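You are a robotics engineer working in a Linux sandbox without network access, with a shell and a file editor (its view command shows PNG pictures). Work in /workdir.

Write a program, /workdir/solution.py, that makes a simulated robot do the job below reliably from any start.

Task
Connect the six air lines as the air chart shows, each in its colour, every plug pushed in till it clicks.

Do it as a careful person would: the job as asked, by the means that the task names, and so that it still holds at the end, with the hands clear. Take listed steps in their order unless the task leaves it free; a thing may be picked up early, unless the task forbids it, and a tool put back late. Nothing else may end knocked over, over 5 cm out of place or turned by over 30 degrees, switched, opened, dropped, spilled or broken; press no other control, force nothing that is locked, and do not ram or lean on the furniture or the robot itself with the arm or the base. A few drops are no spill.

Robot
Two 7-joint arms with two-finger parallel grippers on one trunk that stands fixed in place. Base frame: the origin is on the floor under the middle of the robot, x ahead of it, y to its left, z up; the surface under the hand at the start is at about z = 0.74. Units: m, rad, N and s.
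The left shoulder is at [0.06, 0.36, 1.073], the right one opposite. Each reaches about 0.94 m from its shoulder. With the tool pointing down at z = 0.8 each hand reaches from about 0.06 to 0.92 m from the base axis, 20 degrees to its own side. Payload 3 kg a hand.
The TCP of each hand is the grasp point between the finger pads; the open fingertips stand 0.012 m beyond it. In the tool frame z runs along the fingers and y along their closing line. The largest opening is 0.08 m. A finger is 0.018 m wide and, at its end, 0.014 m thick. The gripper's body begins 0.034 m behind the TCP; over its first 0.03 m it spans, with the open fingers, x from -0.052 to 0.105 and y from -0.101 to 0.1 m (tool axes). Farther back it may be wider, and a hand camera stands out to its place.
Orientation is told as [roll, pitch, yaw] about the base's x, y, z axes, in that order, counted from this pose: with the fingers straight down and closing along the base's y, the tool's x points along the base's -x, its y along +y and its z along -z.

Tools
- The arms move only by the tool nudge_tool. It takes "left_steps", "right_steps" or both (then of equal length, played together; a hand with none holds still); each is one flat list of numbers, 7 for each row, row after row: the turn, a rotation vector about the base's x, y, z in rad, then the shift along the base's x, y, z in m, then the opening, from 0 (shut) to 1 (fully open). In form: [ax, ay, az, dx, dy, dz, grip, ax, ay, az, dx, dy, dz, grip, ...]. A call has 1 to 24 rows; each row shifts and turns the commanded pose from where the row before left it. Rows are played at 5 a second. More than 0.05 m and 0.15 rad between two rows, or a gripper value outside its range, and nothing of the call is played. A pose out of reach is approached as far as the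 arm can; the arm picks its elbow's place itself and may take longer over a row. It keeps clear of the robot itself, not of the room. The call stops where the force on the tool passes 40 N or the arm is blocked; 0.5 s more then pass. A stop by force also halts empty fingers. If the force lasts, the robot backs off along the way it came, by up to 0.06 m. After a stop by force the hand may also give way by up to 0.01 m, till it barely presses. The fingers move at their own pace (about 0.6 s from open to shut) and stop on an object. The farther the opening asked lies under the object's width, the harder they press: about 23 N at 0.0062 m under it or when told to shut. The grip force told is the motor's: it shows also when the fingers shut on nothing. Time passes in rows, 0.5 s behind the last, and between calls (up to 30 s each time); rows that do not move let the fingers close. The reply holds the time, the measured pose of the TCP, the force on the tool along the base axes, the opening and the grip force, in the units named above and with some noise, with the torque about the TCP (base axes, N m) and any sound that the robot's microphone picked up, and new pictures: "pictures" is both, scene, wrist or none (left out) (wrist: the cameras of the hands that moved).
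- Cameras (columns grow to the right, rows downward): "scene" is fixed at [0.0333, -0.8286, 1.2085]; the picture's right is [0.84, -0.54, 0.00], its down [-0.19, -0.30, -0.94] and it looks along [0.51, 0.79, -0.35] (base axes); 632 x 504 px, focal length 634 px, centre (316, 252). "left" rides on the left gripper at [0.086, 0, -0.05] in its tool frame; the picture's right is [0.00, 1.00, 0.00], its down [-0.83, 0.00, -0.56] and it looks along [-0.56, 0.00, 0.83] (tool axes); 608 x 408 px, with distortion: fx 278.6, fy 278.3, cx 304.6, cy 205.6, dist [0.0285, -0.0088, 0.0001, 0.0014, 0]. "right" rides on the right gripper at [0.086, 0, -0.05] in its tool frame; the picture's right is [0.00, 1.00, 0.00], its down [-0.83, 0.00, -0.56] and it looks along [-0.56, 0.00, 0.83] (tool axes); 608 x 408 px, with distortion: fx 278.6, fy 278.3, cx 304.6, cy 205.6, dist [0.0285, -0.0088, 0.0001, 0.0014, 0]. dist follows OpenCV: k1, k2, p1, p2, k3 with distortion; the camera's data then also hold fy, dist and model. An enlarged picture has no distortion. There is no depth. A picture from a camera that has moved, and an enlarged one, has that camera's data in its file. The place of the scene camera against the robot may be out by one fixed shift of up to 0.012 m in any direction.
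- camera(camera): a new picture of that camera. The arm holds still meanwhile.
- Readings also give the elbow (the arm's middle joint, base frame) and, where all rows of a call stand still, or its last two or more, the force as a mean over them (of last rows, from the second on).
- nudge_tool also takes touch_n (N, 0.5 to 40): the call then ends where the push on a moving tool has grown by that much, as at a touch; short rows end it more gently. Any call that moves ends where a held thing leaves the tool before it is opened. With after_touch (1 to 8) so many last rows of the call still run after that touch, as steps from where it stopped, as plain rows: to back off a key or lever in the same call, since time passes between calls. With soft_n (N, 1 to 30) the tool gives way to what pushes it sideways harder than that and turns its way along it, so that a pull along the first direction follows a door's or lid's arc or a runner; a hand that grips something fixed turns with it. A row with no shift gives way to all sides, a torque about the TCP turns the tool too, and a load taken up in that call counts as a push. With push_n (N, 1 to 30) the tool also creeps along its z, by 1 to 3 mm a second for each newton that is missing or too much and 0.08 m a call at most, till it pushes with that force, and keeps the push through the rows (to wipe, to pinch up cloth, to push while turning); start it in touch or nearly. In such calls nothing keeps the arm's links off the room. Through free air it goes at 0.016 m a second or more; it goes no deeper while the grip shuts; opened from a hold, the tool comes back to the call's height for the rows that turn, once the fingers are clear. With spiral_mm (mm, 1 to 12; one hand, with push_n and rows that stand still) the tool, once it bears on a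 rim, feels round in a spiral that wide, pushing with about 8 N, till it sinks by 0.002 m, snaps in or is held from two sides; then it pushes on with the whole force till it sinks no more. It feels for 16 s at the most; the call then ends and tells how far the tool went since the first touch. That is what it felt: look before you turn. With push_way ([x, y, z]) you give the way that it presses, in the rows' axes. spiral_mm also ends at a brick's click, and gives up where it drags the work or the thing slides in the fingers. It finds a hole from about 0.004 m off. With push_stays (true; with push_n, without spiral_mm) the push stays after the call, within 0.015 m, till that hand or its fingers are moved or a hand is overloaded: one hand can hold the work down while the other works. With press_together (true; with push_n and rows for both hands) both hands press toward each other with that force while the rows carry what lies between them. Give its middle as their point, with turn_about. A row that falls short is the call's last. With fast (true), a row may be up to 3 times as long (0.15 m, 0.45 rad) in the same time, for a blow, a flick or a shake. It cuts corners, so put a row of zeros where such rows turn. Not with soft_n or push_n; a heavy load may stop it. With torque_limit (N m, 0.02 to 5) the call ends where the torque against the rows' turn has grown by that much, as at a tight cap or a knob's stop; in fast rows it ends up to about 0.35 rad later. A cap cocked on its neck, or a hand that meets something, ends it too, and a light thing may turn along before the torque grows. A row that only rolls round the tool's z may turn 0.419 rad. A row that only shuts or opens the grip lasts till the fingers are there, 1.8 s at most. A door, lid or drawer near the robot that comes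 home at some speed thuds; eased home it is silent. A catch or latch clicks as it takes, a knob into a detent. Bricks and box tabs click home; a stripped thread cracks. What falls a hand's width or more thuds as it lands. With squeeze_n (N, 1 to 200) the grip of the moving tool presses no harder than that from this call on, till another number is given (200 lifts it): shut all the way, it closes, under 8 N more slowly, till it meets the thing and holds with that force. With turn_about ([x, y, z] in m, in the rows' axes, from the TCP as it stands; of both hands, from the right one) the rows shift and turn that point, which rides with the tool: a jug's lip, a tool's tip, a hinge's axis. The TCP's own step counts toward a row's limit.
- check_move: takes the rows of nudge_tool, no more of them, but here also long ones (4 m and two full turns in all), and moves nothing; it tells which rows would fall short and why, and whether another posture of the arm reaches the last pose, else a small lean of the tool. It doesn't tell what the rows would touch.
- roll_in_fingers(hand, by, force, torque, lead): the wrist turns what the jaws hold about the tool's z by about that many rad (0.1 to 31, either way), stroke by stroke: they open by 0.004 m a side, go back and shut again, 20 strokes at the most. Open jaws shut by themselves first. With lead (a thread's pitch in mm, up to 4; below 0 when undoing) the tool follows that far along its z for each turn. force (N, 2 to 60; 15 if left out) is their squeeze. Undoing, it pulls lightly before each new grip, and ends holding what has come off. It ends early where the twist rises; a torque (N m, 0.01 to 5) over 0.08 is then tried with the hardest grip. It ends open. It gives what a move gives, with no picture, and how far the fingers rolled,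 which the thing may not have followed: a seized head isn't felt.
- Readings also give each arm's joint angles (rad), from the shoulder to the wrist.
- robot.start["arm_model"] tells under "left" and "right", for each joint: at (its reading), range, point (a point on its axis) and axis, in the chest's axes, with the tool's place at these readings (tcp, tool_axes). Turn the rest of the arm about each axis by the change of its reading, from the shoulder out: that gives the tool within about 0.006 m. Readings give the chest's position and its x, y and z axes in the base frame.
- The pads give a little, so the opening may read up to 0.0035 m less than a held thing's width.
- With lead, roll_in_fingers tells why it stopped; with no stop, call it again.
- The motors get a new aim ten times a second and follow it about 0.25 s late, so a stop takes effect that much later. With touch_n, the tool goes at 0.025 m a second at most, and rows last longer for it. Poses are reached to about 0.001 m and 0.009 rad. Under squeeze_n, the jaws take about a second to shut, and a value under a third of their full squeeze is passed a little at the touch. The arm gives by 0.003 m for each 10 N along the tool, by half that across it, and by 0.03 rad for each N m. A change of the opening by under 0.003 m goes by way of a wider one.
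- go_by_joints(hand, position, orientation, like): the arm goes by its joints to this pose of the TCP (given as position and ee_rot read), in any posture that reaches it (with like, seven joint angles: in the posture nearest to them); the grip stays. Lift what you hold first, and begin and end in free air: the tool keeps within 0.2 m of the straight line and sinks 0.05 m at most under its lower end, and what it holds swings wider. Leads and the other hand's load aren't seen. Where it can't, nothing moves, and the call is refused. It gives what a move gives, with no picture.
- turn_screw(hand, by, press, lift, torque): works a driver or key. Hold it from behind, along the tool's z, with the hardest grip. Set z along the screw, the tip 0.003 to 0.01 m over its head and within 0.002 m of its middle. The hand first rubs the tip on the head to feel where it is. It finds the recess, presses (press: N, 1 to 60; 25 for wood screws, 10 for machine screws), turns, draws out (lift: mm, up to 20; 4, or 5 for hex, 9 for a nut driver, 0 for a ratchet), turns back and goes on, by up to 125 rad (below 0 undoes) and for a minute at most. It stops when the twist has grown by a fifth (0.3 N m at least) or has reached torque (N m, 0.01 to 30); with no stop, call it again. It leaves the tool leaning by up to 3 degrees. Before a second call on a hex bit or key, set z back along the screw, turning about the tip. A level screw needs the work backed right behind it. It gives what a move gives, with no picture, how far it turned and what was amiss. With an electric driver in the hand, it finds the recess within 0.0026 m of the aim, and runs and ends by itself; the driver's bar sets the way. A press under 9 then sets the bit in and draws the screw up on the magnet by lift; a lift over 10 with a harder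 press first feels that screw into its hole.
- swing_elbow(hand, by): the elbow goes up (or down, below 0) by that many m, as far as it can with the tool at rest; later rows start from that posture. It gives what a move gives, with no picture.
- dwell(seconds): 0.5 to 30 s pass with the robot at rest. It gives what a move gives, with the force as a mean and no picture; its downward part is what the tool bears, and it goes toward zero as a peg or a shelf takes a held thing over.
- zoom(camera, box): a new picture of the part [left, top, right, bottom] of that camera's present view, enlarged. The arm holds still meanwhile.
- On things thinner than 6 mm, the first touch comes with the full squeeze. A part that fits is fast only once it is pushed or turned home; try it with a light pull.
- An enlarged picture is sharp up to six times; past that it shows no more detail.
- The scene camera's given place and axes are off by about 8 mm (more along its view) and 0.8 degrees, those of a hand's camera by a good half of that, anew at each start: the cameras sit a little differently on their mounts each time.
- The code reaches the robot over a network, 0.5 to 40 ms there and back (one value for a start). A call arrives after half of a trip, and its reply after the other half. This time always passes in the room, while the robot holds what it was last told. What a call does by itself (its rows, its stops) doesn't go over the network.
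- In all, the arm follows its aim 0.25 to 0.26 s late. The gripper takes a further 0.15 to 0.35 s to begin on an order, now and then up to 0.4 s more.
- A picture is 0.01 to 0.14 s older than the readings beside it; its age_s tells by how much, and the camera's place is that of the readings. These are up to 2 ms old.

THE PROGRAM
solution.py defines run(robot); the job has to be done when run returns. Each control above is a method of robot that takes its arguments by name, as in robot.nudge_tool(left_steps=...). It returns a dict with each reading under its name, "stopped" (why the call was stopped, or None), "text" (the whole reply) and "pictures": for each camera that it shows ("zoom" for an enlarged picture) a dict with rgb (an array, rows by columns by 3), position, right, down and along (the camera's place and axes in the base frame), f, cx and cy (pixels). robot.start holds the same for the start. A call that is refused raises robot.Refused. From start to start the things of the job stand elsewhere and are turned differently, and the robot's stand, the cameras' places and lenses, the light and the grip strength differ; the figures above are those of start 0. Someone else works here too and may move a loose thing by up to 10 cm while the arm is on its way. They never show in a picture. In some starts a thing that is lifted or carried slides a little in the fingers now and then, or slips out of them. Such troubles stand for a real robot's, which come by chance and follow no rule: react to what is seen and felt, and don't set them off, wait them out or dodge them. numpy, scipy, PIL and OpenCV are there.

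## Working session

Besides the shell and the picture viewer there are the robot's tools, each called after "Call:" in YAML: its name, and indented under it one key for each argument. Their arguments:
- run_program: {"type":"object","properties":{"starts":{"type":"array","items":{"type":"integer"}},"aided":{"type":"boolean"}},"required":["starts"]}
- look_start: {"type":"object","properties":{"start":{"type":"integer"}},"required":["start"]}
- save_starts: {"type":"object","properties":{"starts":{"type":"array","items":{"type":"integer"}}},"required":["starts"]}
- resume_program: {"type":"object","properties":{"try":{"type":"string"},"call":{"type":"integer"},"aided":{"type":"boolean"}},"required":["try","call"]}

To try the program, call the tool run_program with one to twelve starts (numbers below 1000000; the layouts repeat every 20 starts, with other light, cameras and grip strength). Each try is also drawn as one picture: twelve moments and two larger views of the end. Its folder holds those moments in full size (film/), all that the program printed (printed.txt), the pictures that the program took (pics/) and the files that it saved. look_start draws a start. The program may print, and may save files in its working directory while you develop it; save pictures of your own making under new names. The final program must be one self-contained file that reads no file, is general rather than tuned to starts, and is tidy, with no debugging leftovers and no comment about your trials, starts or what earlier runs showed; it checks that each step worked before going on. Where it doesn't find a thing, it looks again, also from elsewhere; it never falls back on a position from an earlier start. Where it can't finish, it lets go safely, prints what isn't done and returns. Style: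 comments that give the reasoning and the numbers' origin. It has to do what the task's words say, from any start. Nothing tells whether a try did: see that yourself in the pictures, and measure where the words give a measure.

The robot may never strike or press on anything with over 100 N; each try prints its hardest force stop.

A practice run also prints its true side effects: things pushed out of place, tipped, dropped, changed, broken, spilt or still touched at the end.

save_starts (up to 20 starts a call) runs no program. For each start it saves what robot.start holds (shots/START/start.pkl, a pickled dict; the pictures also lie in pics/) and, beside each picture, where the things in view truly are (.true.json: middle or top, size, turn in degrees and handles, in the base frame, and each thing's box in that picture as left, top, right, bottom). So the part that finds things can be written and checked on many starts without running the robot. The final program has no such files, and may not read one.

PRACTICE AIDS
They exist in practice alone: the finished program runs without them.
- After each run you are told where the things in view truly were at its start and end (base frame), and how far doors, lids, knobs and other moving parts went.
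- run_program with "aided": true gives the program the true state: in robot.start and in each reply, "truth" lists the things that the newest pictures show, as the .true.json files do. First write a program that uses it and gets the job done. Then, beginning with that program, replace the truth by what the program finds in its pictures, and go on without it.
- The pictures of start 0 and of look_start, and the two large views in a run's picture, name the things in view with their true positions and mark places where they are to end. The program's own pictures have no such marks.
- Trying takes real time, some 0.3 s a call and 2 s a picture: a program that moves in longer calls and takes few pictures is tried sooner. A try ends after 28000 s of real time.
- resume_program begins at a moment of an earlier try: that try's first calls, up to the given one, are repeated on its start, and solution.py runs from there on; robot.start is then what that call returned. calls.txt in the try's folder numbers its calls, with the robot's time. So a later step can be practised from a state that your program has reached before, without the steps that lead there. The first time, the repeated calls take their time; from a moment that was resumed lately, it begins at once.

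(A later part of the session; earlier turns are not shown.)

View /workdir/v/w.png

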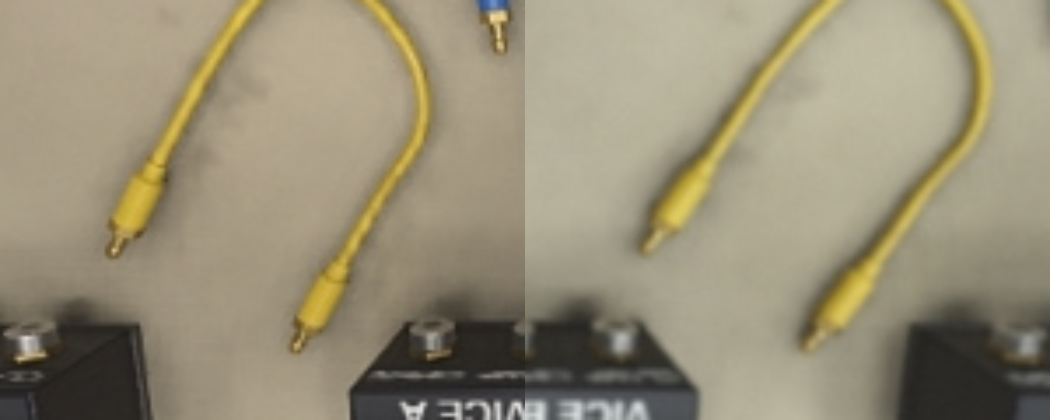

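```bash
cd /workdir; ls; cat build.sh; wc -l src/*.py
```

```text
__pycache__
build.sh
core.py
dev
pics
runs
shots
solution.py
src
start0
v
#!/bin/bash
cd /workdir; cat src/[1-5]*.py > core.py
if [ "$1" = final ]; then python - <<'P'
open('solution.py','w').write(open('core.py').read().rstrip()+'\n')
P
else cat core.py src/9_dev.py > solution.py; echo "DEV.update($1)" >> solution.py; fi
python -m py_compile solution.py
   80 src/1_head.py
  426 src/2_view.py
  158 src/3_hand.py
  420 src/4_job.py
  107 src/9_dev.py
 1191 total
```

```bash
cd /workdir; cat src/1_head.py src/2_view.py
```

```text
"""Connect six air lines to the ports of a pneumatic test bench.

All geometry is in the bench frame: origin on the bench top under the middle of the row
of port mouths, x into the ports, y along the row to the robot's left, z up; m, rad, N.
"""
from contextlib import suppress

import cv2
import numpy as np
from scipy import ndimage
from scipy.optimize import least_squares
from scipy.sparse import csr_matrix
from scipy.sparse.csgraph import dijkstra
from scipy.spatial.transform import Rotation

# ---- The equipment. Sizes are triangulated from hand-camera pictures of the parts; where
# ---- the equipment stands is measured anew on every run.
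PORT_Y = {"REGULATOR OUT": .350, "P": .269, "1": .235, "2": .201,
          "VICE A CLAMP": .129, "VICE A OPEN": .085, "VICE B CLAMP": -.085, "VICE B OPEN": -.129,
          "3": -.201, "4": -.235, "5": -.269, "BLOWER IN": -.350}
PORT_Z = .0352
PORTS = np.array([[0, y, PORT_Z] for y in PORT_Y.values()])
BORE_R = .004
BLOCK_FACE, BLOCK_TOP, BLOCKS_END = .013, .070, .390
BENCH_FRONT, BENCH_SIDE = -.253, .600
BENCH_TOP = .74                      # in the base frame, from the robot's description

# The air chart, row by row: valve port, colour of the line, where it goes to.
CHART = [("P", "blue", "REGULATOR OUT"), ("1", "red", "VICE A CLAMP"), ("2", "green", "VICE A OPEN"),
         ("4", "red", "VICE B CLAMP"), ("3", "green", "VICE B OPEN"), ("5", "yellow", "BLOWER IN")]

# A plug along its axis, from its middle: boot, coloured sleeve, brass hexagon, brass nipple.
BOOT_END, SLEEVE_END, HEX_END, NIPPLE_END, TIP = -.025, -.018, .007, .012, .025
HOSE_R, SLEEVE_R, NIPPLE_R = .003, .0065, .003
HOSE_LENGTH = .26

# A colour as (log R/G, log G/B) less that of the bench top, which cancels light and colour cast.
TINTS = {"red": (.70, -.05), "green": (-.62, .24), "blue": (-.48, -.58), "yellow": (.08, .70)}
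BRASS = (.11, .42)

# ---- The hand. An upright hand is used throughout: tilted, its camera would sweep the hoses.
GRIP_AT = -.009         # the 18 mm fingers on the rear of the sleeve keep the hand off the solenoids
GRIP_DEPTH = .0065      # TCP over the plug's axis: the fingertips stop 1 mm over the bench
NOSE = TIP - GRIP_AT    # the plug's tip ahead of the TCP
SPARE = .0055           # between each open finger and what it is about to grip
OPEN = 2 * (SLEEVE_R + SPARE)
AJAR = .019             # lets go between ports 34 mm apart without touching the neighbours
TRAVEL = .15            # the empty fingers clear the gauge and the blower's pipe, 0.13 high
CARRY = .26             # a line hangs 0.22 below the plug that it is held by
SHOULDER = {"left": np.array([.06, .36]), "right": np.array([.06, -.36])}
REACH = .29, .76        # level distance from the shoulder; the upright hand's limits are 0.28 and 0.79
UPRIGHT = np.diag([-1., 1., -1.])
CAMERA_AT, CAMERA_AXIS = np.array([.086, 0, -.05]), np.array([-.562, 0, .827])


class Mishap(Exception):
    """A step did not work; the job takes a new look and goes on."""


class Stuck(Exception):
    """The job cannot go on."""


def heading(yaw):
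    return np.array([np.cos(yaw), np.sin(yaw), 0.])


def turned(xy, yaw):
    c, s = np.cos(yaw), np.sin(yaw)
    return np.asarray(xy) @ np.array([[c, s], [-s, c]])


def unit(v):
    return v / np.maximum(np.linalg.norm(v, axis=-1, keepdims=True), 1e-9)


def grid(*axes):
    return np.stack(np.meshgrid(*axes, indexing="ij"), -1)


# ---------------------------------------------------------------- pictures

def chroma(rgb):
    log = np.log(np.asarray(rgb, np.float32) + 6)       # the 6 keeps grain in the dark colourless
    return np.stack([log[..., 0] - log[..., 1], log[..., 1] - log[..., 2]], -1)


class View:
    """A hand-camera picture, placed in the bench frame by its hand's calibration."""

    def __init__(self, picture, hand):
        self.hand, self.data = hand, picture
        self.rgb = np.asarray(picture["rgb"], np.float32)
        self.grey = self.rgb.mean(2)
        u, _, v = np.linalg.svd(np.array([picture[k] for k in ("right", "down", "along")], float).T)
        self.axes = u @ v
        self.tints = {}

    def pose(self, calibration=None):
        """The camera's place and axes in the bench frame."""
        c = self.hand.calibration if calibration is None else calibration
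        to_bench = Rotation.from_euler("z", -c[3]).as_matrix()
        place = np.asarray(self.data["position"]) + self.axes @ c[4:7]
        return to_bench @ (place - c[:3]), to_bench @ self.axes @ Rotation.from_rotvec(c[7:]).as_matrix()

    def project(self, points, calibration=None):
        place, axes = self.pose(calibration)
        p, d = (points - place) @ axes, self.data
        depth = np.maximum(p[..., 2], 1e-3)
        x, y = p[..., 0] / depth, p[..., 1] / depth
        k1, k2, p1, p2, _ = d.get("dist", np.zeros(5))
        r2 = np.minimum(x * x + y * y, 3)
        gain = 1 + k1 * r2 + k2 * r2 * r2
        x, y = (x * gain + 2 * p1 * x * y + p2 * (r2 + 2 * x * x),
                y * gain + 2 * p2 * x * y + p1 * (r2 + 2 * y * y))
        # cx and cy count from the picture's corner, array indices from the first pixel's middle.
        return np.stack([d["cx"] - .5 + d["f"] * x, d["cy"] - .5 + d.get("fy", d["f"]) * y], -1)

    def sample(self, image, points, outside=0.):
        uv = self.project(points)
        return ndimage.map_coordinates(image, [uv[..., 1], uv[..., 0]], order=1, cval=outside)

    def colours(self, points):
        return np.stack([self.sample(self.rgb[..., k], points, np.nan) for k in range(3)], -1)

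    def tint(self, name):
        """How much each pixel has that colour, 0 to 1. Brass counts as a pale yellow."""
        if name not in self.tints:
            want = np.array(BRASS if name == "brass" else TINTS[name], np.float32)
            c = chroma(cv2.GaussianBlur(self.rgb, (0, 0), .6)) - self.hand.bench_tint
            along = c @ unit(want)
            cosine = along / np.maximum(np.linalg.norm(c, axis=2), 1e-6)
            self.tints[name] = (np.clip((along / np.linalg.norm(want) - .25) / .4, 0, 1)
                                * np.clip((cosine - .75) / .12, 0, 1)).astype(np.float32)
        return self.tints[name]


# ---------------------------------------------------------------- finding the ports

def find_row(views):
    """Rough place (x, y, yaw) of the port row, from the two black vices on the light bench."""
    side = np.array([1, -1, 1])
    front = grid([BLOCK_FACE], np.linspace(.07, .145, 6), [.012, .055]).reshape(-1, 3)
    top = grid([.02, .035], np.linspace(.07, .145, 4), [BLOCK_TOP]).reshape(-1, 3)
    light = np.array([[-.012, .075, 0], [-.012, .11, 0], [-.012, .145, 0], [.03, .01, 0], [.02, .195, .066],
                      [.02, .235, .066], [.02, .275, .066], [.02, .33, .066], [.02, .37, .066]])
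    dark, light = np.vstack([front, top, front * side, top * side]), np.vstack([light, light * side])
    places = grid(np.arange(.40, .85, .005), np.arange(-.3, .3, .005), [0.]).reshape(-1, 1, 3)
    darkness = [np.clip(2.2 - 4 * v.grey / np.median(v.grey), 0, 1) for v in views]

    def mean_darkness(points):
        seen = np.array([v.sample(d, places + points, np.nan) for v, d in zip(views, darkness)])
        count = np.isfinite(seen).sum(0)
        return np.where(count > 0, np.nansum(seen, 0) / np.maximum(count, 1), .4).mean(1)

    best = (-1,)
    for yaw in np.arange(-.3, .301, .025):
        turn = Rotation.from_euler("z", yaw)
        score = mean_darkness(turn.apply(dark)) - mean_darkness(turn.apply(light))
        best = max(best, (score.max(), *places[score.argmax(), 0, :2], yaw))
    return best[1:] if best[0] > .45 else None


def find_bores(view):
    """Pixel of each port's bore that the view shows, by port number.

    Seen on the plane of the mouths a port is a dark disc in a light ring. The whole row is
    matched first, which tells the ports apart, and then each disc's edge is fitted.
    """
    step, half = .0005, 14
    ys, zs = np.arange(-.40, .40, step), PORT_Z + np.arange(-.04, .04, step)
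    plane = grid([0.], ys, zs)[0]
    flat = view.sample(view.grey, plane, np.nan)
    radius = np.linalg.norm(grid(*[np.arange(-half, half + 1) * step] * 2), axis=2)
    disc = np.clip((radius - BORE_R) / .0008 + .5, 0, 1).astype(np.float32)
    match = cv2.matchTemplate(np.nan_to_num(flat), disc, cv2.TM_CCOEFF_NORMED,
                              mask=(radius < .0072).astype(np.float32))
    match = np.pad(np.nan_to_num(match, posinf=0, neginf=0), half)
    match[ndimage.maximum_filter(np.isnan(flat), 2 * half + 1)] = 0
    near = ndimage.maximum_filter(np.clip(match - .6, 0, None), 11)
    rows = np.round((PORTS[:, 1] - ys[0]) / step).astype(int)
    votes = ndimage.gaussian_filter(sum(near[r - 44:r + 45] for r in rows), 2)
    shift, column = np.unravel_index(votes.argmax(), votes.shape)
    angles, radii = np.arange(32) * np.pi / 16, np.arange(.002, .006, .0001)
    spokes = np.stack([0 * angles, np.cos(angles), np.sin(angles)], 1)
    circle = np.c_[spokes[:, 1:], np.ones(32)]
    found = {}
    for port, row in enumerate(rows + shift - 44):
        corner = np.array([row - 10, max(column - 10, 0)])
        window = match[corner[0]:row + 11, corner[1]:column + 11]
        if window.max() < .75:
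            continue
        centre = plane[tuple(corner + np.unravel_index(window.argmax(), window.shape))].copy()
        for _ in range(2):
            profiles = view.sample(view.grey, centre + spokes[:, None] * radii[:, None])
            rise = np.clip(ndimage.gaussian_filter1d(profiles, 2, axis=1, order=1), 0, None) ** 2
            edge = rise @ radii / (rise.sum(1) + 1e-9)
            fit = np.linalg.lstsq(circle, edge, rcond=None)[0]
            centre[1:] += fit[:2]
        if np.std(circle @ fit - edge) < .0002:
            found[port] = view.project(centre)
    return found


def calibrate(hand, views):
    """Fit the bench's place and the camera's true seat on the hand to the bores in many views.

    The seat is off by several mm, a bore forgives 1 mm. The first two views face the row
    squarely; they come first, as a rough place cannot make them mistake one port for the next.
    Returns whether the fit holds.
    """
    def bores_shown(calibration):
        hand.calibration = calibration
        return sum(len(find_bores(v)) for v in views[:2])

    guesses = [hand.calibration + np.r_[x, np.zeros(9)] for x in (0, -.012, .012, -.024, .024)]
    hand.calibration = rough = max(guesses, key=bores_shown)
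    leeway = np.array([.2, .2, .05, 1.] + [.05] * 6)        # a miss of 1 pixel weighs as much as these
    for some in (views[:2], views[:2], views, views):
        sightings = [(v, b) for v in some for b in [find_bores(v)] if len(b) >= 2]
        if not sightings:
            return False
        stiffness = 1 if some is views else np.r_[[5] * 4, [50] * 6]    # two views don't show the seat

        def misses(c):
            pixels = [(v.project(PORTS[list(b)], c) - list(b.values())).ravel() for v, b in sightings]
            return np.concatenate(pixels + [(c - rough) / leeway * stiffness])

        fit = least_squares(misses, hand.calibration, loss="soft_l1", x_scale=.01)
        fit = least_squares(misses, fit.x, loss="cauchy", f_scale=.3, x_scale=.01)
        hand.calibration = fit.x
    return len(sightings) >= 5 and np.mean(np.abs(fit.fun[:-10]) < .6) > .8 and np.abs(fit.x[4:7]).max() < .025


# ---------------------------------------------------------------- finding plugs and lines

def plug_marks():
    """What a picture should show on and beside a plug.

    Columns: place along the axis, offset toward the camera, offset sideways, whether brass
    (else the line's colour) is looked for, whether it should be there, weight.
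    """
    marks = []

    def on(first, last, radius, angles, brass, there, weight):
        points = [(s, radius * np.cos(a), radius * np.sin(a))
                  for s in np.arange(first, last, .002) for a in np.radians(angles)]
        marks.extend((*p, brass, there, weight / len(points)) for p in points)

    def beside(first, last, offsets, brass, weight):
        points = [(s, 0, sign * t) for s in np.arange(first, last, .002) for t in offsets for sign in (1, -1)]
        marks.extend((*p, brass, 0, weight / len(points)) for p in points)

    on(SLEEVE_END + .001, HEX_END, SLEEVE_R, (-66, -45, 0, 45, 66), 0, 1, .30)
    on(BOOT_END - .008, SLEEVE_END, HOSE_R, (0,), 0, 1, .08)
    on(HEX_END + .001, NIPPLE_END, SLEEVE_R, (-45, -15, 15, 45), 1, 1, .14)
    on(TIP - .007, TIP - .001, NIPPLE_R, (-25, 25), 1, 1, .10)
    beside(SLEEVE_END + .001, HEX_END, (.0072, .0085), 0, .14)
    beside(BOOT_END - .002, SLEEVE_END - .001, (.0058,), 0, .09)
    beside(NIPPLE_END + .005, TIP, (.0055,), 1, .09)
    beside(TIP + .002, TIP + .008, (.001,), 1, .06)
    return np.array(marks)


PLUG_MARKS = plug_marks()


def plug_misses(view, colour, poses, marks=PLUG_MARKS):
    """Weighted differences between a view and plugs at poses (x, y, z, yaw, rise)."""
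    poses = np.atleast_2d(poses)
    yaw, rise = poses[:, 3], poses[:, 4]
    axis = np.stack([np.cos(yaw) * np.cos(rise), np.sin(yaw) * np.cos(rise), np.sin(rise)], 1)
    across = unit(np.cross(axis, view.pose()[0] - poses[:, :3]))
    points = poses[:, None, :3] + marks[:, :3] @ np.stack([axis, np.cross(across, axis), across], 1)
    brass = marks[:, 3] > 0
    seen = np.empty(points.shape[:2])
    seen[:, brass] = view.sample(view.tint("brass"), points[:, brass])
    seen[:, ~brass] = view.sample(view.tint(colour), points[:, ~brass])
    return (seen - marks[:, 4]) * np.sqrt(marks[:, 5] / marks[:, 5].sum())


class Plug:
    def __init__(self, colour, pose, misfit=0., port=None):
        self.colour, self.misfit, self.port = colour, misfit, port
        self.centre, self.yaw, self.rise = np.array(pose[:3]), pose[3], pose[4]
        self.axis = heading(self.yaw) * np.cos(self.rise) + [0, 0, np.sin(self.rise)]
        self.pose = np.array(pose)

    def at(self, s):
        return self.centre + s * self.axis


def find_plugs(view, colour, low, high):
    """The plugs of that colour lying between two corners, best first, taken to lie flat."""
    places = grid(np.arange(low[0], high[0], .003), np.arange(low[1], high[1], .003), [SLEEVE_R]).reshape(-1, 3)
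    places = places[view.sample(view.tint(colour), places) > .5]
    if not len(places):
        return []
    poses = np.array([(*p, yaw, 0) for p in places for yaw in np.radians(np.arange(-180, 180, 12))])
    misfit = np.concatenate([(plug_misses(view, colour, part, PLUG_MARKS[::2]) ** 2).sum(1)
                             for part in np.array_split(poses, len(poses) // 4000 + 1)])
    plugs = []
    while misfit.min() < .30 and len(plugs) < 12:
        pose = poses[misfit.argmin()]
        misfit[np.linalg.norm(poses[:, :2] - pose[:2], axis=1) < .011] = 1
        fit = least_squares(lambda d: plug_misses(view, colour, pose + [d[0] - 1, d[1] - 1, 0, 30 * (d[2] - 1), 0])[0],
                            np.ones(3), diff_step=2e-4, x_scale=.002, max_nfev=15)
        d = fit.x - 1
        plugs.append(Plug(colour, pose + [d[0], d[1], 0, 30 * d[2], 0], 2 * fit.cost))
    kept = []
    for plug in sorted(plugs, key=lambda p: p.misfit):
        if plug.misfit < .22 and all(np.linalg.norm(plug.centre - k.centre) > .012 for k in kept):
            kept.append(plug)
    return kept


def locate_plug(views, guess):
    """The full pose of the plug nearest to a guess, from two close views; None if it isn't there."""
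    colour, rays, yaws = guess.colour, [], []
    for view in views:
        found = [p for p in find_plugs(view, colour, guess.centre[:2] - .05, guess.centre[:2] + .05)
                 if np.cos(p.yaw - guess.yaw) > .7]
        if not found:
            return None
        plug = min(found, key=lambda p: np.linalg.norm(p.centre - guess.centre))
        rays.append((view.pose()[0], unit(plug.centre - view.pose()[0])))
        yaws.append(plug.yaw)
    across = [np.eye(3) - np.outer(d, d) for _, d in rays]
    centre = np.linalg.solve(sum(across), sum(a @ place for a, (place, _) in zip(across, rays)))
    start, scale = np.array([*centre, yaws[-1], 0]), np.array([1, 1, 1, 30, 30])
    fit = least_squares(lambda d: np.concatenate([plug_misses(v, colour, start + scale * (d - 1))[0] for v in views]),
                        np.ones(5), diff_step=1e-4, x_scale=.002, max_nfev=30)
    plug = Plug(colour, start + scale * (fit.x - 1), 2 * fit.cost / len(views))
    return plug if plug.misfit < .2 and 0 < plug.centre[2] < .05 else None


class Grip:
    """A place to hold a line by: a plug's sleeve, or the hose so far back from there.

    end is the pose (x, y, yaw) of the sleeve at the line's nearer end.
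    """

    def __init__(self, colour, point, yaw, end, plug=None, back=0.):
        self.colour, self.point, self.yaw, self.end, self.plug, self.back = colour, point, yaw, end, plug, back
        self.radius = SLEEVE_R if plug else HOSE_R


def sleeve_of(plug):
    return Grip(plug.colour, plug.at(GRIP_AT), plug.yaw, np.r_[plug.at(GRIP_AT)[:2], plug.yaw], plug)


def locate_hose(view, guess):
    """A grip on a hose from a close view along it, which tells its side offset at any height."""
    offsets = np.arange(-.009, .0091, .0005)
    patch = grid(np.arange(-.009, .0091, .001), offsets)
    points = guess.point + np.dstack([turned(patch, guess.yaw), 0 * patch[..., 0]])
    cover = ndimage.gaussian_filter1d(view.sample(view.tint(guess.colour), points).mean(0), 4, mode="constant")
    if cover.max() < .45:
        return None
    point = guess.point + offsets[cover.argmax()] * heading(guess.yaw + np.pi / 2)
    return Grip(guess.colour, point, guess.yaw, guess.end, back=guess.back)


class Line:
    """An air line: its plugs (the left one first, if both show), its course, what lies on it.

    The hose runs from the first of the given plugs to the second, or as far as it shows.
    """

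    def __init__(self, plugs, hose, bodies):
        self.colour, self.course = plugs[0].colour, np.vstack([hose, *bodies])
        self.plugs = sorted(plugs, key=lambda p: self.side(p.centre, p.yaw))
        self.loose = all(p.port is None for p in plugs)
        self.under = []
        self.grips = [sleeve_of(p) for p in self.plugs if p.port is None]
        hose = ndimage.gaussian_filter1d(hose, 3, axis=0, mode="nearest")
        for way, plug in zip((hose, hose[::-1]), plugs + [None]):
            along = np.r_[0, np.cumsum(np.linalg.norm(np.diff(way, axis=0), axis=1))]
            if along[-1] < .16 or plug and plug.port:
                continue

            def pose_at(d):
                ahead, here, behind = way[np.searchsorted(along, [d - .012, d, d + .012])]
                return np.r_[here, np.arctan2(*(ahead - behind)[::-1])]

            # The U's legs are straight for 0.08; a line that is in a port may be held up to its bend.
            for d in np.arange(.015, .081 if self.loose else .136, .005):
                x, y, yaw = pose_at(d)
                self.grips.append(Grip(self.colour, np.array([x, y, HOSE_R]), yaw,
                                       sleeve_of(plug).end if plug else pose_at(.012), back=d + GRIP_AT - BOOT_END))

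    def side(self, point, yaw):
        """+1 if the rest of the line lies to the left of that point and heading, else -1."""
        return 1 if turned(self.course.mean(0) - point[:2], -yaw)[1] > 0 else -1


class Scene:
    """The bench from above, put together from one view of each hand."""
    LOW, HIGH, CELL = np.array([-.34, -.66]), np.array([.20, .66]), .0015

    def __init__(self, views, filled):
        self.views = views
        cells = grid(*(np.arange(a, b, self.CELL) for a, b in zip(self.LOW, self.HIGH)), [HOSE_R])[:, :, 0]
        self.xy = cells[..., :2]
        left = self.xy[..., 1] > 0
        # The blocks carry brass and the chart has all four colours.
        bench = (self.xy[..., 0] < .012) | (np.abs(self.xy[..., 1]) > BLOCKS_END + .015)
        self.maps = {c: bench * np.where(left, *(v.sample(v.tint(c), cells) for v in views)) for c in TINTS}
        self.filled = {port: colour for port, colour in filled.items() if self.shows_plug(port, colour)}
        self.lines = []
        for colour in TINTS:
            plugs = [Plug(colour, (-NIPPLE_END, PORT_Y[port], PORT_Z, 0, 0), port=port)
                     for port, c in self.filled.items() if c == colour] + self.loose_plugs(colour)
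            self.lines += self.join(plugs[:2 * sum(row[1] == colour for row in CHART)])
        for line in self.lines:
            line.under = [other for other in self.lines if self.covers(other, line)]
        self.plugs_shown = sum(plug.misfit < .15 for line in self.lines for plug in line.plugs)

    def cell(self, xy):
        index = np.round((np.asarray(xy) - self.LOW) / self.CELL).astype(int)
        return tuple(np.moveaxis(np.clip(index, 0, np.array(self.xy.shape[:2]) - 1), -1, 0))

    def view_of(self, y):
        return self.views[0 if y > 0 else 1]

    def shown_at(self, point, height=HOSE_R):
        """Where the line of sight through a point is at that height: by default, on the map."""
        eye = self.view_of(point[1]).pose()[0]
        return (eye + (point - eye) * (height - eye[2]) / (point[2] - eye[2]))[:2]

    def shows_plug(self, port, colour):
        """Whether a sleeve of that colour stands out of the port; a hose may cross over it."""
        view, sleeve = self.view_of(PORT_Y[port]), np.arange(SLEEVE_END, HEX_END, .002) - NIPPLE_END
        return view.sample(view.tint(colour), grid(sleeve, PORT_Y[port] + np.array([-.003, .003]), [PORT_Z])).mean() > .25

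    def loose_plugs(self, colour):
        found = (find_plugs(self.views[0], colour, (self.LOW[0], -.03), self.HIGH)
                 + find_plugs(self.views[1], colour, self.LOW, (self.HIGH[0], .03)))
        plugs = []
        for plug in sorted(found, key=lambda p: p.misfit):
            x, y = plug.centre[:2]
            on_bench = x > BENCH_FRONT - .04 and abs(y) < BENCH_SIDE + .02 and (x < 0 or abs(y) > BLOCKS_END)
            taken = [p.centre[:2] for p in plugs] + [self.shown_at(np.array([s, PORT_Y[port], PORT_Z]))
                                                     for port in self.filled for s in (-.005, -.02)]
            if on_bench and all(np.linalg.norm(plug.centre[:2] - t) > .012 for t in taken):
                plugs.append(plug)
        return plugs

    def join(self, plugs):
        """Pair plugs of one colour by the cheapest way along that colour, under others if need be."""
        if not plugs:
            return []
        own, any_colour = self.maps[plugs[0].colour], np.max(list(self.maps.values()), 0)
        usable = ndimage.binary_dilation(any_colour > .3, iterations=4)
        cost = np.where(own > .4, 2 - ndimage.gaussian_filter(own, 1.5), np.where(any_colour > .4, 12, 25))
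        number = np.full(own.shape, -1)
        number[usable] = np.arange(usable.sum())
        pairs = [(number, np.roll(number, step, (0, 1)), np.hypot(*step)) for step in ((1, 0), (0, 1), (1, 1), (1, -1))]
        edges = np.concatenate([np.c_[a[ok], b[ok], cost[ok] * length * self.CELL]
                                for a, b, length in pairs for ok in [(a >= 0) & (b >= 0)]])
        graph = csr_matrix((edges[:, 2], edges[:, :2].T.astype(int)), shape=[usable.sum()] * 2)
        places = self.xy[usable]
        ends = [np.linalg.norm(places - self.shown_at(p.at(BOOT_END)), axis=1).argmin() for p in plugs]
        far, before = dijkstra(graph, directed=False, indices=ends, return_predecessors=True)
        lines, free = [], set(range(len(plugs)))

        def add(indices, last):
            """Enter the line, unless its plugs are just plug-like spots on a line already known."""
            own_plugs = [plugs[k] for k in indices]
            if any(all(np.linalg.norm(line.course - p.at(s)[:2], axis=1).min() < .006 for s in (0, SLEEVE_END))
                   for p in own_plugs if p.port is None for line in lines):
                return
            way = [last]
            while way[-1] != ends[indices[0]]:
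                way.append(before[indices[0], way[-1]])
            free.difference_update(indices)
            lines.append(Line(own_plugs, places[way[::-1]], [self.body(p) for p in own_plugs]))

        links = [(far[i, ends[j]] + 2 * (plugs[i].misfit + plugs[j].misfit), i, j) for i in free for j in free if i < j]
        for _, i, j in sorted(links):
            # A hose is 0.26 m long, and costs about 1.3 per m where it is in plain view.
            if i in free and j in free and .15 < far[i, ends[j]] < 1.2:
                add([i, j], ends[j])
        for i in sorted(free, key=lambda k: plugs[k].misfit):       # their mates are hidden
            hose = np.r_[ends[i], np.flatnonzero((far[i] < .6) & (own[usable] > .7))]
            add([i], hose[far[i, hose].argmax()])
        return lines

    def body(self, plug):
        return np.array([self.shown_at(plug.at(s)) for s in np.arange(BOOT_END, TIP, self.CELL)])

    def covers(self, upper, lower):
        """Whether one line lies across another: where they meet, its colour is the one seen."""
        if upper.colour == lower.colour:
            return False
        gaps = np.linalg.norm(lower.course[:, None] - upper.course, axis=2).min(1)
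        meet = self.cell(lower.course[gaps < .004])
        if not len(meet[0]):
            return False
        brass = np.zeros(len(meet[0]), bool)
        if upper.colour == "yellow":            # the lower line's own brass is no sign of a cover
            for plug in lower.plugs:
                brass |= np.linalg.norm(self.xy[meet] - plug.at(.016)[:2], axis=1) < .012
        return np.sum((self.maps[upper.colour][meet] > self.maps[lower.colour][meet] + .3) & ~brass) >= 2
```

```bash
cd /workdir; cat src/3_hand.py src/9_dev.py
```

```text
# ---------------------------------------------------------------- the hands

class Hand:
    """One arm. Poses are (x, y, z, roll, pitch, yaw) of the TCP in the bench frame."""

    def __init__(self, arms, side):
        self.arms, self.side = arms, side
        self.outward = 1 if side == "left" else -1
        # The bench frame (x, y, z, yaw) in the base frame, then the camera's shift and turn on its seat.
        self.calibration = np.r_[0, 0, BENCH_TOP, np.zeros(7)]
        self.bench_tint = np.zeros(2, np.float32)
        self.opening = OPEN
        self.home = self.reading("joint angles").tolist()

    def reading(self, name):
        return np.array(self.arms.readings[f"{self.side}_{name}"])

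    def wrapped(self, yaw):
        """The same yaw within the wrist's range, which is the wider for turns toward the other arm."""
        return (yaw + self.outward * .9 + np.pi) % (2 * np.pi) - np.pi - self.outward * .9

    @property
    def pose(self):
        c = self.calibration
        p, (roll, pitch, yaw) = self.reading("position") - c[:3], self.reading("ee_rot")
        return np.array([*turned(p[:2], -c[3]), p[2], roll, pitch, self.wrapped(yaw - c[3])])

    @property
    def holding(self):
        return self.opening == 0 and self.reading("width") > .0015

    def reaches(self, xy):
        """Within the arm's reach, and not so far across that the other arm is in the way."""
        xy = np.asarray(xy)[..., :2]
        away = np.linalg.norm(turned(xy, self.calibration[3]) + self.calibration[:2] - SHOULDER[self.side], axis=-1)
        return (REACH[0] < away) & (away < REACH[1]) & (xy[..., 1] * self.outward > -.2)

    def can_stand(self, xy, yaw):
        """Whether the hand can be upright down at the bench there."""
        return self.reaches(xy) & clear_of_blocks(xy, yaw) & (-3.85 < self.wrapped(yaw) * self.outward < 1.68)

    def yaw_for(self, grip, leeway=0.):
        """The hand's yaw for a grip: along it, or up to 24 degrees off, which the pads straighten out.

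        The leeway is taken from the margin that the hand keeps to the blocks.
        """
        yaws = grip.yaw + np.radians(sorted(range(-24, 25, 3), key=abs))
        return next((yaw for yaw in yaws if self.can_stand(grip.point - [leeway, 0, 0], yaw)), None)

    def rows(self, poses, step):
        to_base = Rotation.from_euler("z", self.calibration[3])
        rows, here = [], self.pose
        for pose in poses:
            pose = np.array([*pose[:5], self.wrapped(pose[5])])
            count = int(max(1, np.ceil(np.linalg.norm(pose[:3] - here[:3]) / step),
                            np.ceil(np.abs(pose[3:] - here[3:]).sum() / min(.14, 4 * step))))
            way = np.linspace(here, pose, count + 1)
            turns = Rotation.from_euler("xyz", way[:, 3:])
            rows += np.c_[to_base.apply((turns[1:] * turns[:-1].inv()).as_rotvec()),
                          to_base.apply(np.diff(way[:, :3], axis=0)), [self.opening / .08] * count].tolist()
            here = pose
        return rows

    def still(self, count):
        return [[0.] * 6 + [self.opening / .08]] * count

    def go(self, *poses, **options):
        return self.arms.move({self: poses}, **options)

    def view_from(self, *poses, **options):
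        return self.arms.views_from({self: poses}, **options)[0]

    def grip(self, opening):
        self.opening = opening
        self.arms.play({self: self.still(1)})

    def rise(self, height):
        """The pose straight above, no lower than that."""
        pose = self.pose
        pose[2] = max(pose[2], height)
        return pose

    def unwind(self):
        """Go up, and back to the posture that the arm began in, should it have wound itself into another."""
        self.go(self.rise(CARRY), within=np.inf)
        if np.abs(self.reading("joint angles") - self.home)[[2, 4]].max() > 1:      # upper arm's and forearm's roll
            place = self.calibration[:3] + [-.05, .35 * self.outward, .35]
            with suppress(self.arms.robot.Refused):
                self.arms.readings = self.arms.robot.go_by_joints(hand=self.side, position=place.tolist(),
                                                                  orientation=[0, 0, 0], like=self.home)


def upright(point, yaw=0., z=None):
    return np.array([point[0], point[1], point[2] if z is None else z, 0, 0, yaw])


def aimed_at(target, distance, angles):
    """The hand's pose that has the target in the middle of its camera's picture."""
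    axes = Rotation.from_euler("xyz", angles).as_matrix() @ UPRIGHT
    return np.r_[target - axes @ (CAMERA_AT + distance * CAMERA_AXIS), angles]


class Arms:
    def __init__(self, robot):
        self.robot, self.readings = robot, robot.start
        self.hands = [Hand(self, "left"), Hand(self, "right")]
        self.heard = ""

    def play(self, rows, **options):
        """Play each hand's rows, in as many calls as it takes; ends at a stop."""
        count = max(len(r) for r in rows.values())
        rows = {hand: r + hand.still(count - len(r)) for hand, r in rows.items()}
        pictures = options.pop("pictures", "none")
        # Fingers that are only now told to shut bear no force yet.
        loaded = [hand for hand in rows if hand.holding and hand.reading("gripper_force") > 5]
        for first in range(0, count, 24):
            steps = {f"{hand.side}_steps": np.ravel(r[first:first + 24]).tolist() for hand, r in rows.items()}
            try:
                self.readings = self.robot.nudge_tool(**steps, **options,
                                                      pictures=pictures if first + 24 >= count else "none")
            except self.robot.Refused as refusal:
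                raise Mishap(f"a move was refused: {refusal}")
            self.heard += f" {self.readings.get('heard', '')}"
            if not all(hand.holding for hand in loaded):
                raise Mishap("a line slipped out of the fingers")
            if self.readings["stopped"]:
                break
        return self.readings

    def move(self, paths, step=.04, settle=0, within=.02, **options):
        """Follow the poses, to within so much of the last. Only a move that feels its way (touch_n) may stop."""
        reply = self.play({hand: hand.rows(poses, step) + hand.still(settle) for hand, poses in paths.items()},
                          **options)
        if "touch_n" not in options:
            if reply["stopped"]:
                raise Mishap(f"a move was stopped: {reply['stopped']}")
            for hand, poses in paths.items():
                if np.linalg.norm(hand.pose[:3] - poses[-1][:3]) > within:
                    raise Mishap(f"the {hand.side} hand fell short")
        return reply

    def views_from(self, paths, **options):
        # Pictures are up to 0.14 s old, so the hands rest for a row first.
        pictures = self.move(paths, settle=1, pictures="wrist", **options)["pictures"]
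        return [View(pictures[hand.side], hand) for hand in paths]


def clear_of_blocks(xy, yaw):
    """Whether an upright hand down at the bench there misses the blocks and the chart behind them.

    The outline is that of the gripper's body, the box on its front and the camera behind, plus 4 mm.
    """
    outline = np.array([(x, y) for x in (-.022, .022) for y in np.linspace(-.105, .105, 7)]
                       + [(x, y) for x in (-.11, -.06, .056) for y in (-.022, .022)])
    points = np.asarray(xy)[..., None, :2] + turned(outline, yaw)
    return ~((points[..., 0] > BLOCK_FACE) & (np.abs(points[..., 1]) < BLOCKS_END)).any(-1)


# ======== development wrapper ========
import pickle, traceback, time as _time
_log = open('log.txt', 'w')
_run = run
_T = {}
_dump = []
DEV = dict(inhand=False, offset=0., drops=0.)
def L(*a):
    print(*[np.round(x, 4) if isinstance(x, (np.ndarray, float)) else x for x in a], file=_log, flush=True)
np.set_printoptions(suppress=True, linewidth=200)
def _truth(h, near, radius):
    """true plugs near a pose, relative to it (mm) in its heading"""
    out = []
    for t in _T.get('truth', []):
        if 'plug' in t['name']:
            c = np.array(t['centre']) - h.calibration[:3]; c[:2] = turned(c[:2], -h.calibration[3]); c -= near[:3]
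            if np.linalg.norm(c) < radius:
                c[:2] = turned(c[:2], -near[5])
                out.append((t['name'][0], (c * 1000).round(1).tolist(), round((t['yaw'] + 90 - np.degrees(near[5]) + 180) % 360 - 180), t['tilt'] - 90))
    return out
def _pack(v):
    d = dict(v.data); d['rgb'] = cv2.imencode('.jpg', np.asarray(d['rgb'], np.uint8)[:, :, ::-1], [cv2.IMWRITE_JPEG_QUALITY, 97, cv2.IMWRITE_JPEG_SAMPLING_FACTOR, cv2.IMWRITE_JPEG_SAMPLING_FACTOR_444])[1]
    return dict(data=d, cal=v.hand.calibration.copy(), tint=v.hand.bench_tint, side=v.hand.side)
class _Robot:
    def __init__(s, r): s.r = r; s.start = r.start; s.Refused = r.Refused; s.n = 0; s.job = None
    def inject(s, kw):
        for h in s.job.hands:
            key = h.side + '_steps'
            if key in kw and h.holding and h.reading('gripper_force') > 5 and kw[key][-1] == 0 and h.pose[2] + sum(kw[key][5::7]) > .045 and h.pose[0] < -.05 or False:
                if s.rng.uniform() < DEV['drops'] and not {'push_n', 'soft_n'} & set(kw):
                    k = s.rng.integers(1, len(kw[key]) // 7 + 1); s.n += 2
                    s.r.nudge_tool(**{key: kw[key][:7 * k]})
                    s.r.nudge_tool(**{key: [0] * 6 + [.25]})
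                    r = s.r.nudge_tool(**{key: [0] * 7}); r['stopped'] = 'injected slip'; s.job.arms.readings = r
                    L('   INJECT', s.n, (h.pose * 1000).round(), r.get('heard'))
                    return r
    def __getattr__(s, name):
        def call(**kw):
            s.n += 1
            r = s.inject(kw) if name == 'nudge_tool' and DEV['drops'] else None
            r = r or getattr(s.r, name)(**kw)
            _T['text'] = r['text']
            if 'left_joint angles' in r:
                q = np.array([r['left_joint angles'], r['right_joint angles']]); _T.setdefault('q', []).append(q)
                if name == 'go_by_joints': L('   UNWIND', s.n, kw['hand'], _T['q'][-2].round(1).tolist(), q.round(1).tolist(), r['stopped'])
            if 'truth' in r and r.get('pictures'): _T['truth'] = r['truth']
            extra = [l.split('the commanded pose')[0].replace('the force on the tool changed by as much as was asked', 'touch').replace('it sank and bears again, or is held from two sides', 'sank').replace('tool went since the first touch', 'went') for l in r['text'].split('\n') if not l.startswith(('left', 'right', 'chest', 'time', 'picture', 'stops so'))]
            if name == 'nudge_tool' and (extra or 'push_n' in kw or 'soft_n' in kw):
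                side = 'left' if 'left_steps' in kw else 'right'
                h = getattr(s.job, side); s.job.arms.readings = r
                L('   call', s.n, extra, {k: v for k, v in kw.items() if k.endswith('_n')}, 'F', r[side + '_contact_force'], 'w', r[side + '_width'], (h.pose * 1000).round(1))
            return r
        return call
def _wrap(cls, name, pre=None, post=None):
    f = getattr(cls, name) if cls else globals()[name]
    def g(*a, **k):
        if pre: pre(*a, **k)
        r = f(*a, **k)
        if post: post(r, *a, **k)
        return r
    if cls: setattr(cls, name, g)
    else: globals()[name] = g
def _P(p): return None if p is None else (p.colour[0], (p.centre * 1000).round(1).tolist(), round(float(np.degrees(p.yaw))), round(float(np.degrees(p.rise))), round(float(p.misfit), 3))
def run(robot):
    rb = _Robot(robot)
    rng = np.random.default_rng(int(abs(sum(robot.start['left_position']) + sum(robot.start['right_contact_force'])) * 1e4))
    rb.rng = rng
    _wrap(Job, '__init__', post=lambda r, j, *a: setattr(rb, 'job', j))
    _wrap(None, 'find_row', post=lambda r, v: (L('row', r and np.array(r)), _dump.append(('row', [_pack(x) for x in v]))))
    _wrap(None, 'calibrate', post=lambda r, h, v: (L('cal', h.side, r, h.calibration), _dump.append(('cal', [_pack(x) for x in v]))))
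    def looked(s, j, *a):
        _dump.append(('scene', [_pack(v) for v in s.views], dict(j.filled), rb.n))
        L('LOOK call', rb.n, 't', j.arms.readings['time_s'], 'dump', len(_dump) - 1, 'shown', s.plugs_shown, 'in', len(j.filled), ' | '.join(l.colour[0] + ('' if l.loose else '*') + ''.join('(%d,%d,%d)' % (p.centre[0] * 1000, p.centre[1] * 1000, np.degrees(p.yaw)) for p in l.plugs if not p.port) + ''.join('<' + o.colour[0] for o in l.under) for l in s.lines if not all(p.port for p in l.plugs) or len(l.plugs) < 2))
    _wrap(Job, 'look', post=looked)
    def located(r, v, g):
        t = _truth(v[0].hand, upright((r or g).centre, (r or g).yaw), .03)
        _dump.append(('plug', [_pack(x) for x in v], g.colour, g.pose, t))
        L('  located', _P(r), 'dump', len(_dump) - 1, t)
    _wrap(None, 'locate_plug', post=located)
    def inhand(tag, j, h):
        t = ''
        if DEV['inhand']:
            r = rb.camera(camera=h.side); t = _truth(h, h.pose, .04)
            _dump.append(('inhand', [_pack(View(r['pictures'][h.side], h))], h.pose, t, tag))
        L('  ' + tag, 'call', rb.n, h.side, (h.pose * 1000).round(1), 'w', h.reading('width'), t, 'dump', len(_dump) - 1)
    _wrap(Job, 'take', post=lambda r, j, h, *a, **k: inhand('took', j, h))
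    _wrap(Job, 'insert', pre=lambda j, h, *a, **k: inhand('insert', j, h))
    _insert = Job.insert
    def insert(j, h, port, colour, height, *a):
        o = DEV['offset'] * rng.uniform(0, 1) * heading(rng.uniform(0, 7))[:2]
        if DEV['offset']: L('  offset', o * 1000)
        y = PORT_Y[port]; PORT_Y[port] = y + o[0]
        try: return _insert(j, h, port, colour, height + o[1], *a)
        finally: PORT_Y[port] = y
    Job.insert = insert
    _wrap(None, 'locate_hose', post=lambda r, v, g: (_dump.append(('hose', [_pack(v)], g.colour, g.point, g.yaw)), L('  hose', g.colour, g.point, g.yaw, g.back, r and r.point, 'dump', len(_dump) - 1)))
    _wrap(Job, 'draw_back', pre=lambda *a: L('  draw_back'))
    _wrap(Job, 'lay_line', pre=lambda j, h, s: L('  lay', s[[0, 1, 5]]))
    _wrap(Mishap, '__init__', pre=lambda s, m: L('MISHAP call', rb.n, m[:160], '\n      ', _T.get('text', '').replace('\n', ' | ')[:900]))
    t0 = _time.time()
    try:
        _run(rb)
    except Exception:
        L(traceback.format_exc()); print('EXC', traceback.format_exc()[-300:])
    q = np.array(_T['q']); L('joints min', q.min(0).round(1).tolist(), 'max', q.max(0).round(1).tolist())
    L('real', round(_time.time() - t0), 'cpu', round(_time.process_time()))
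    pickle.dump(_dump, open('dump.pkl', 'wb'))
```

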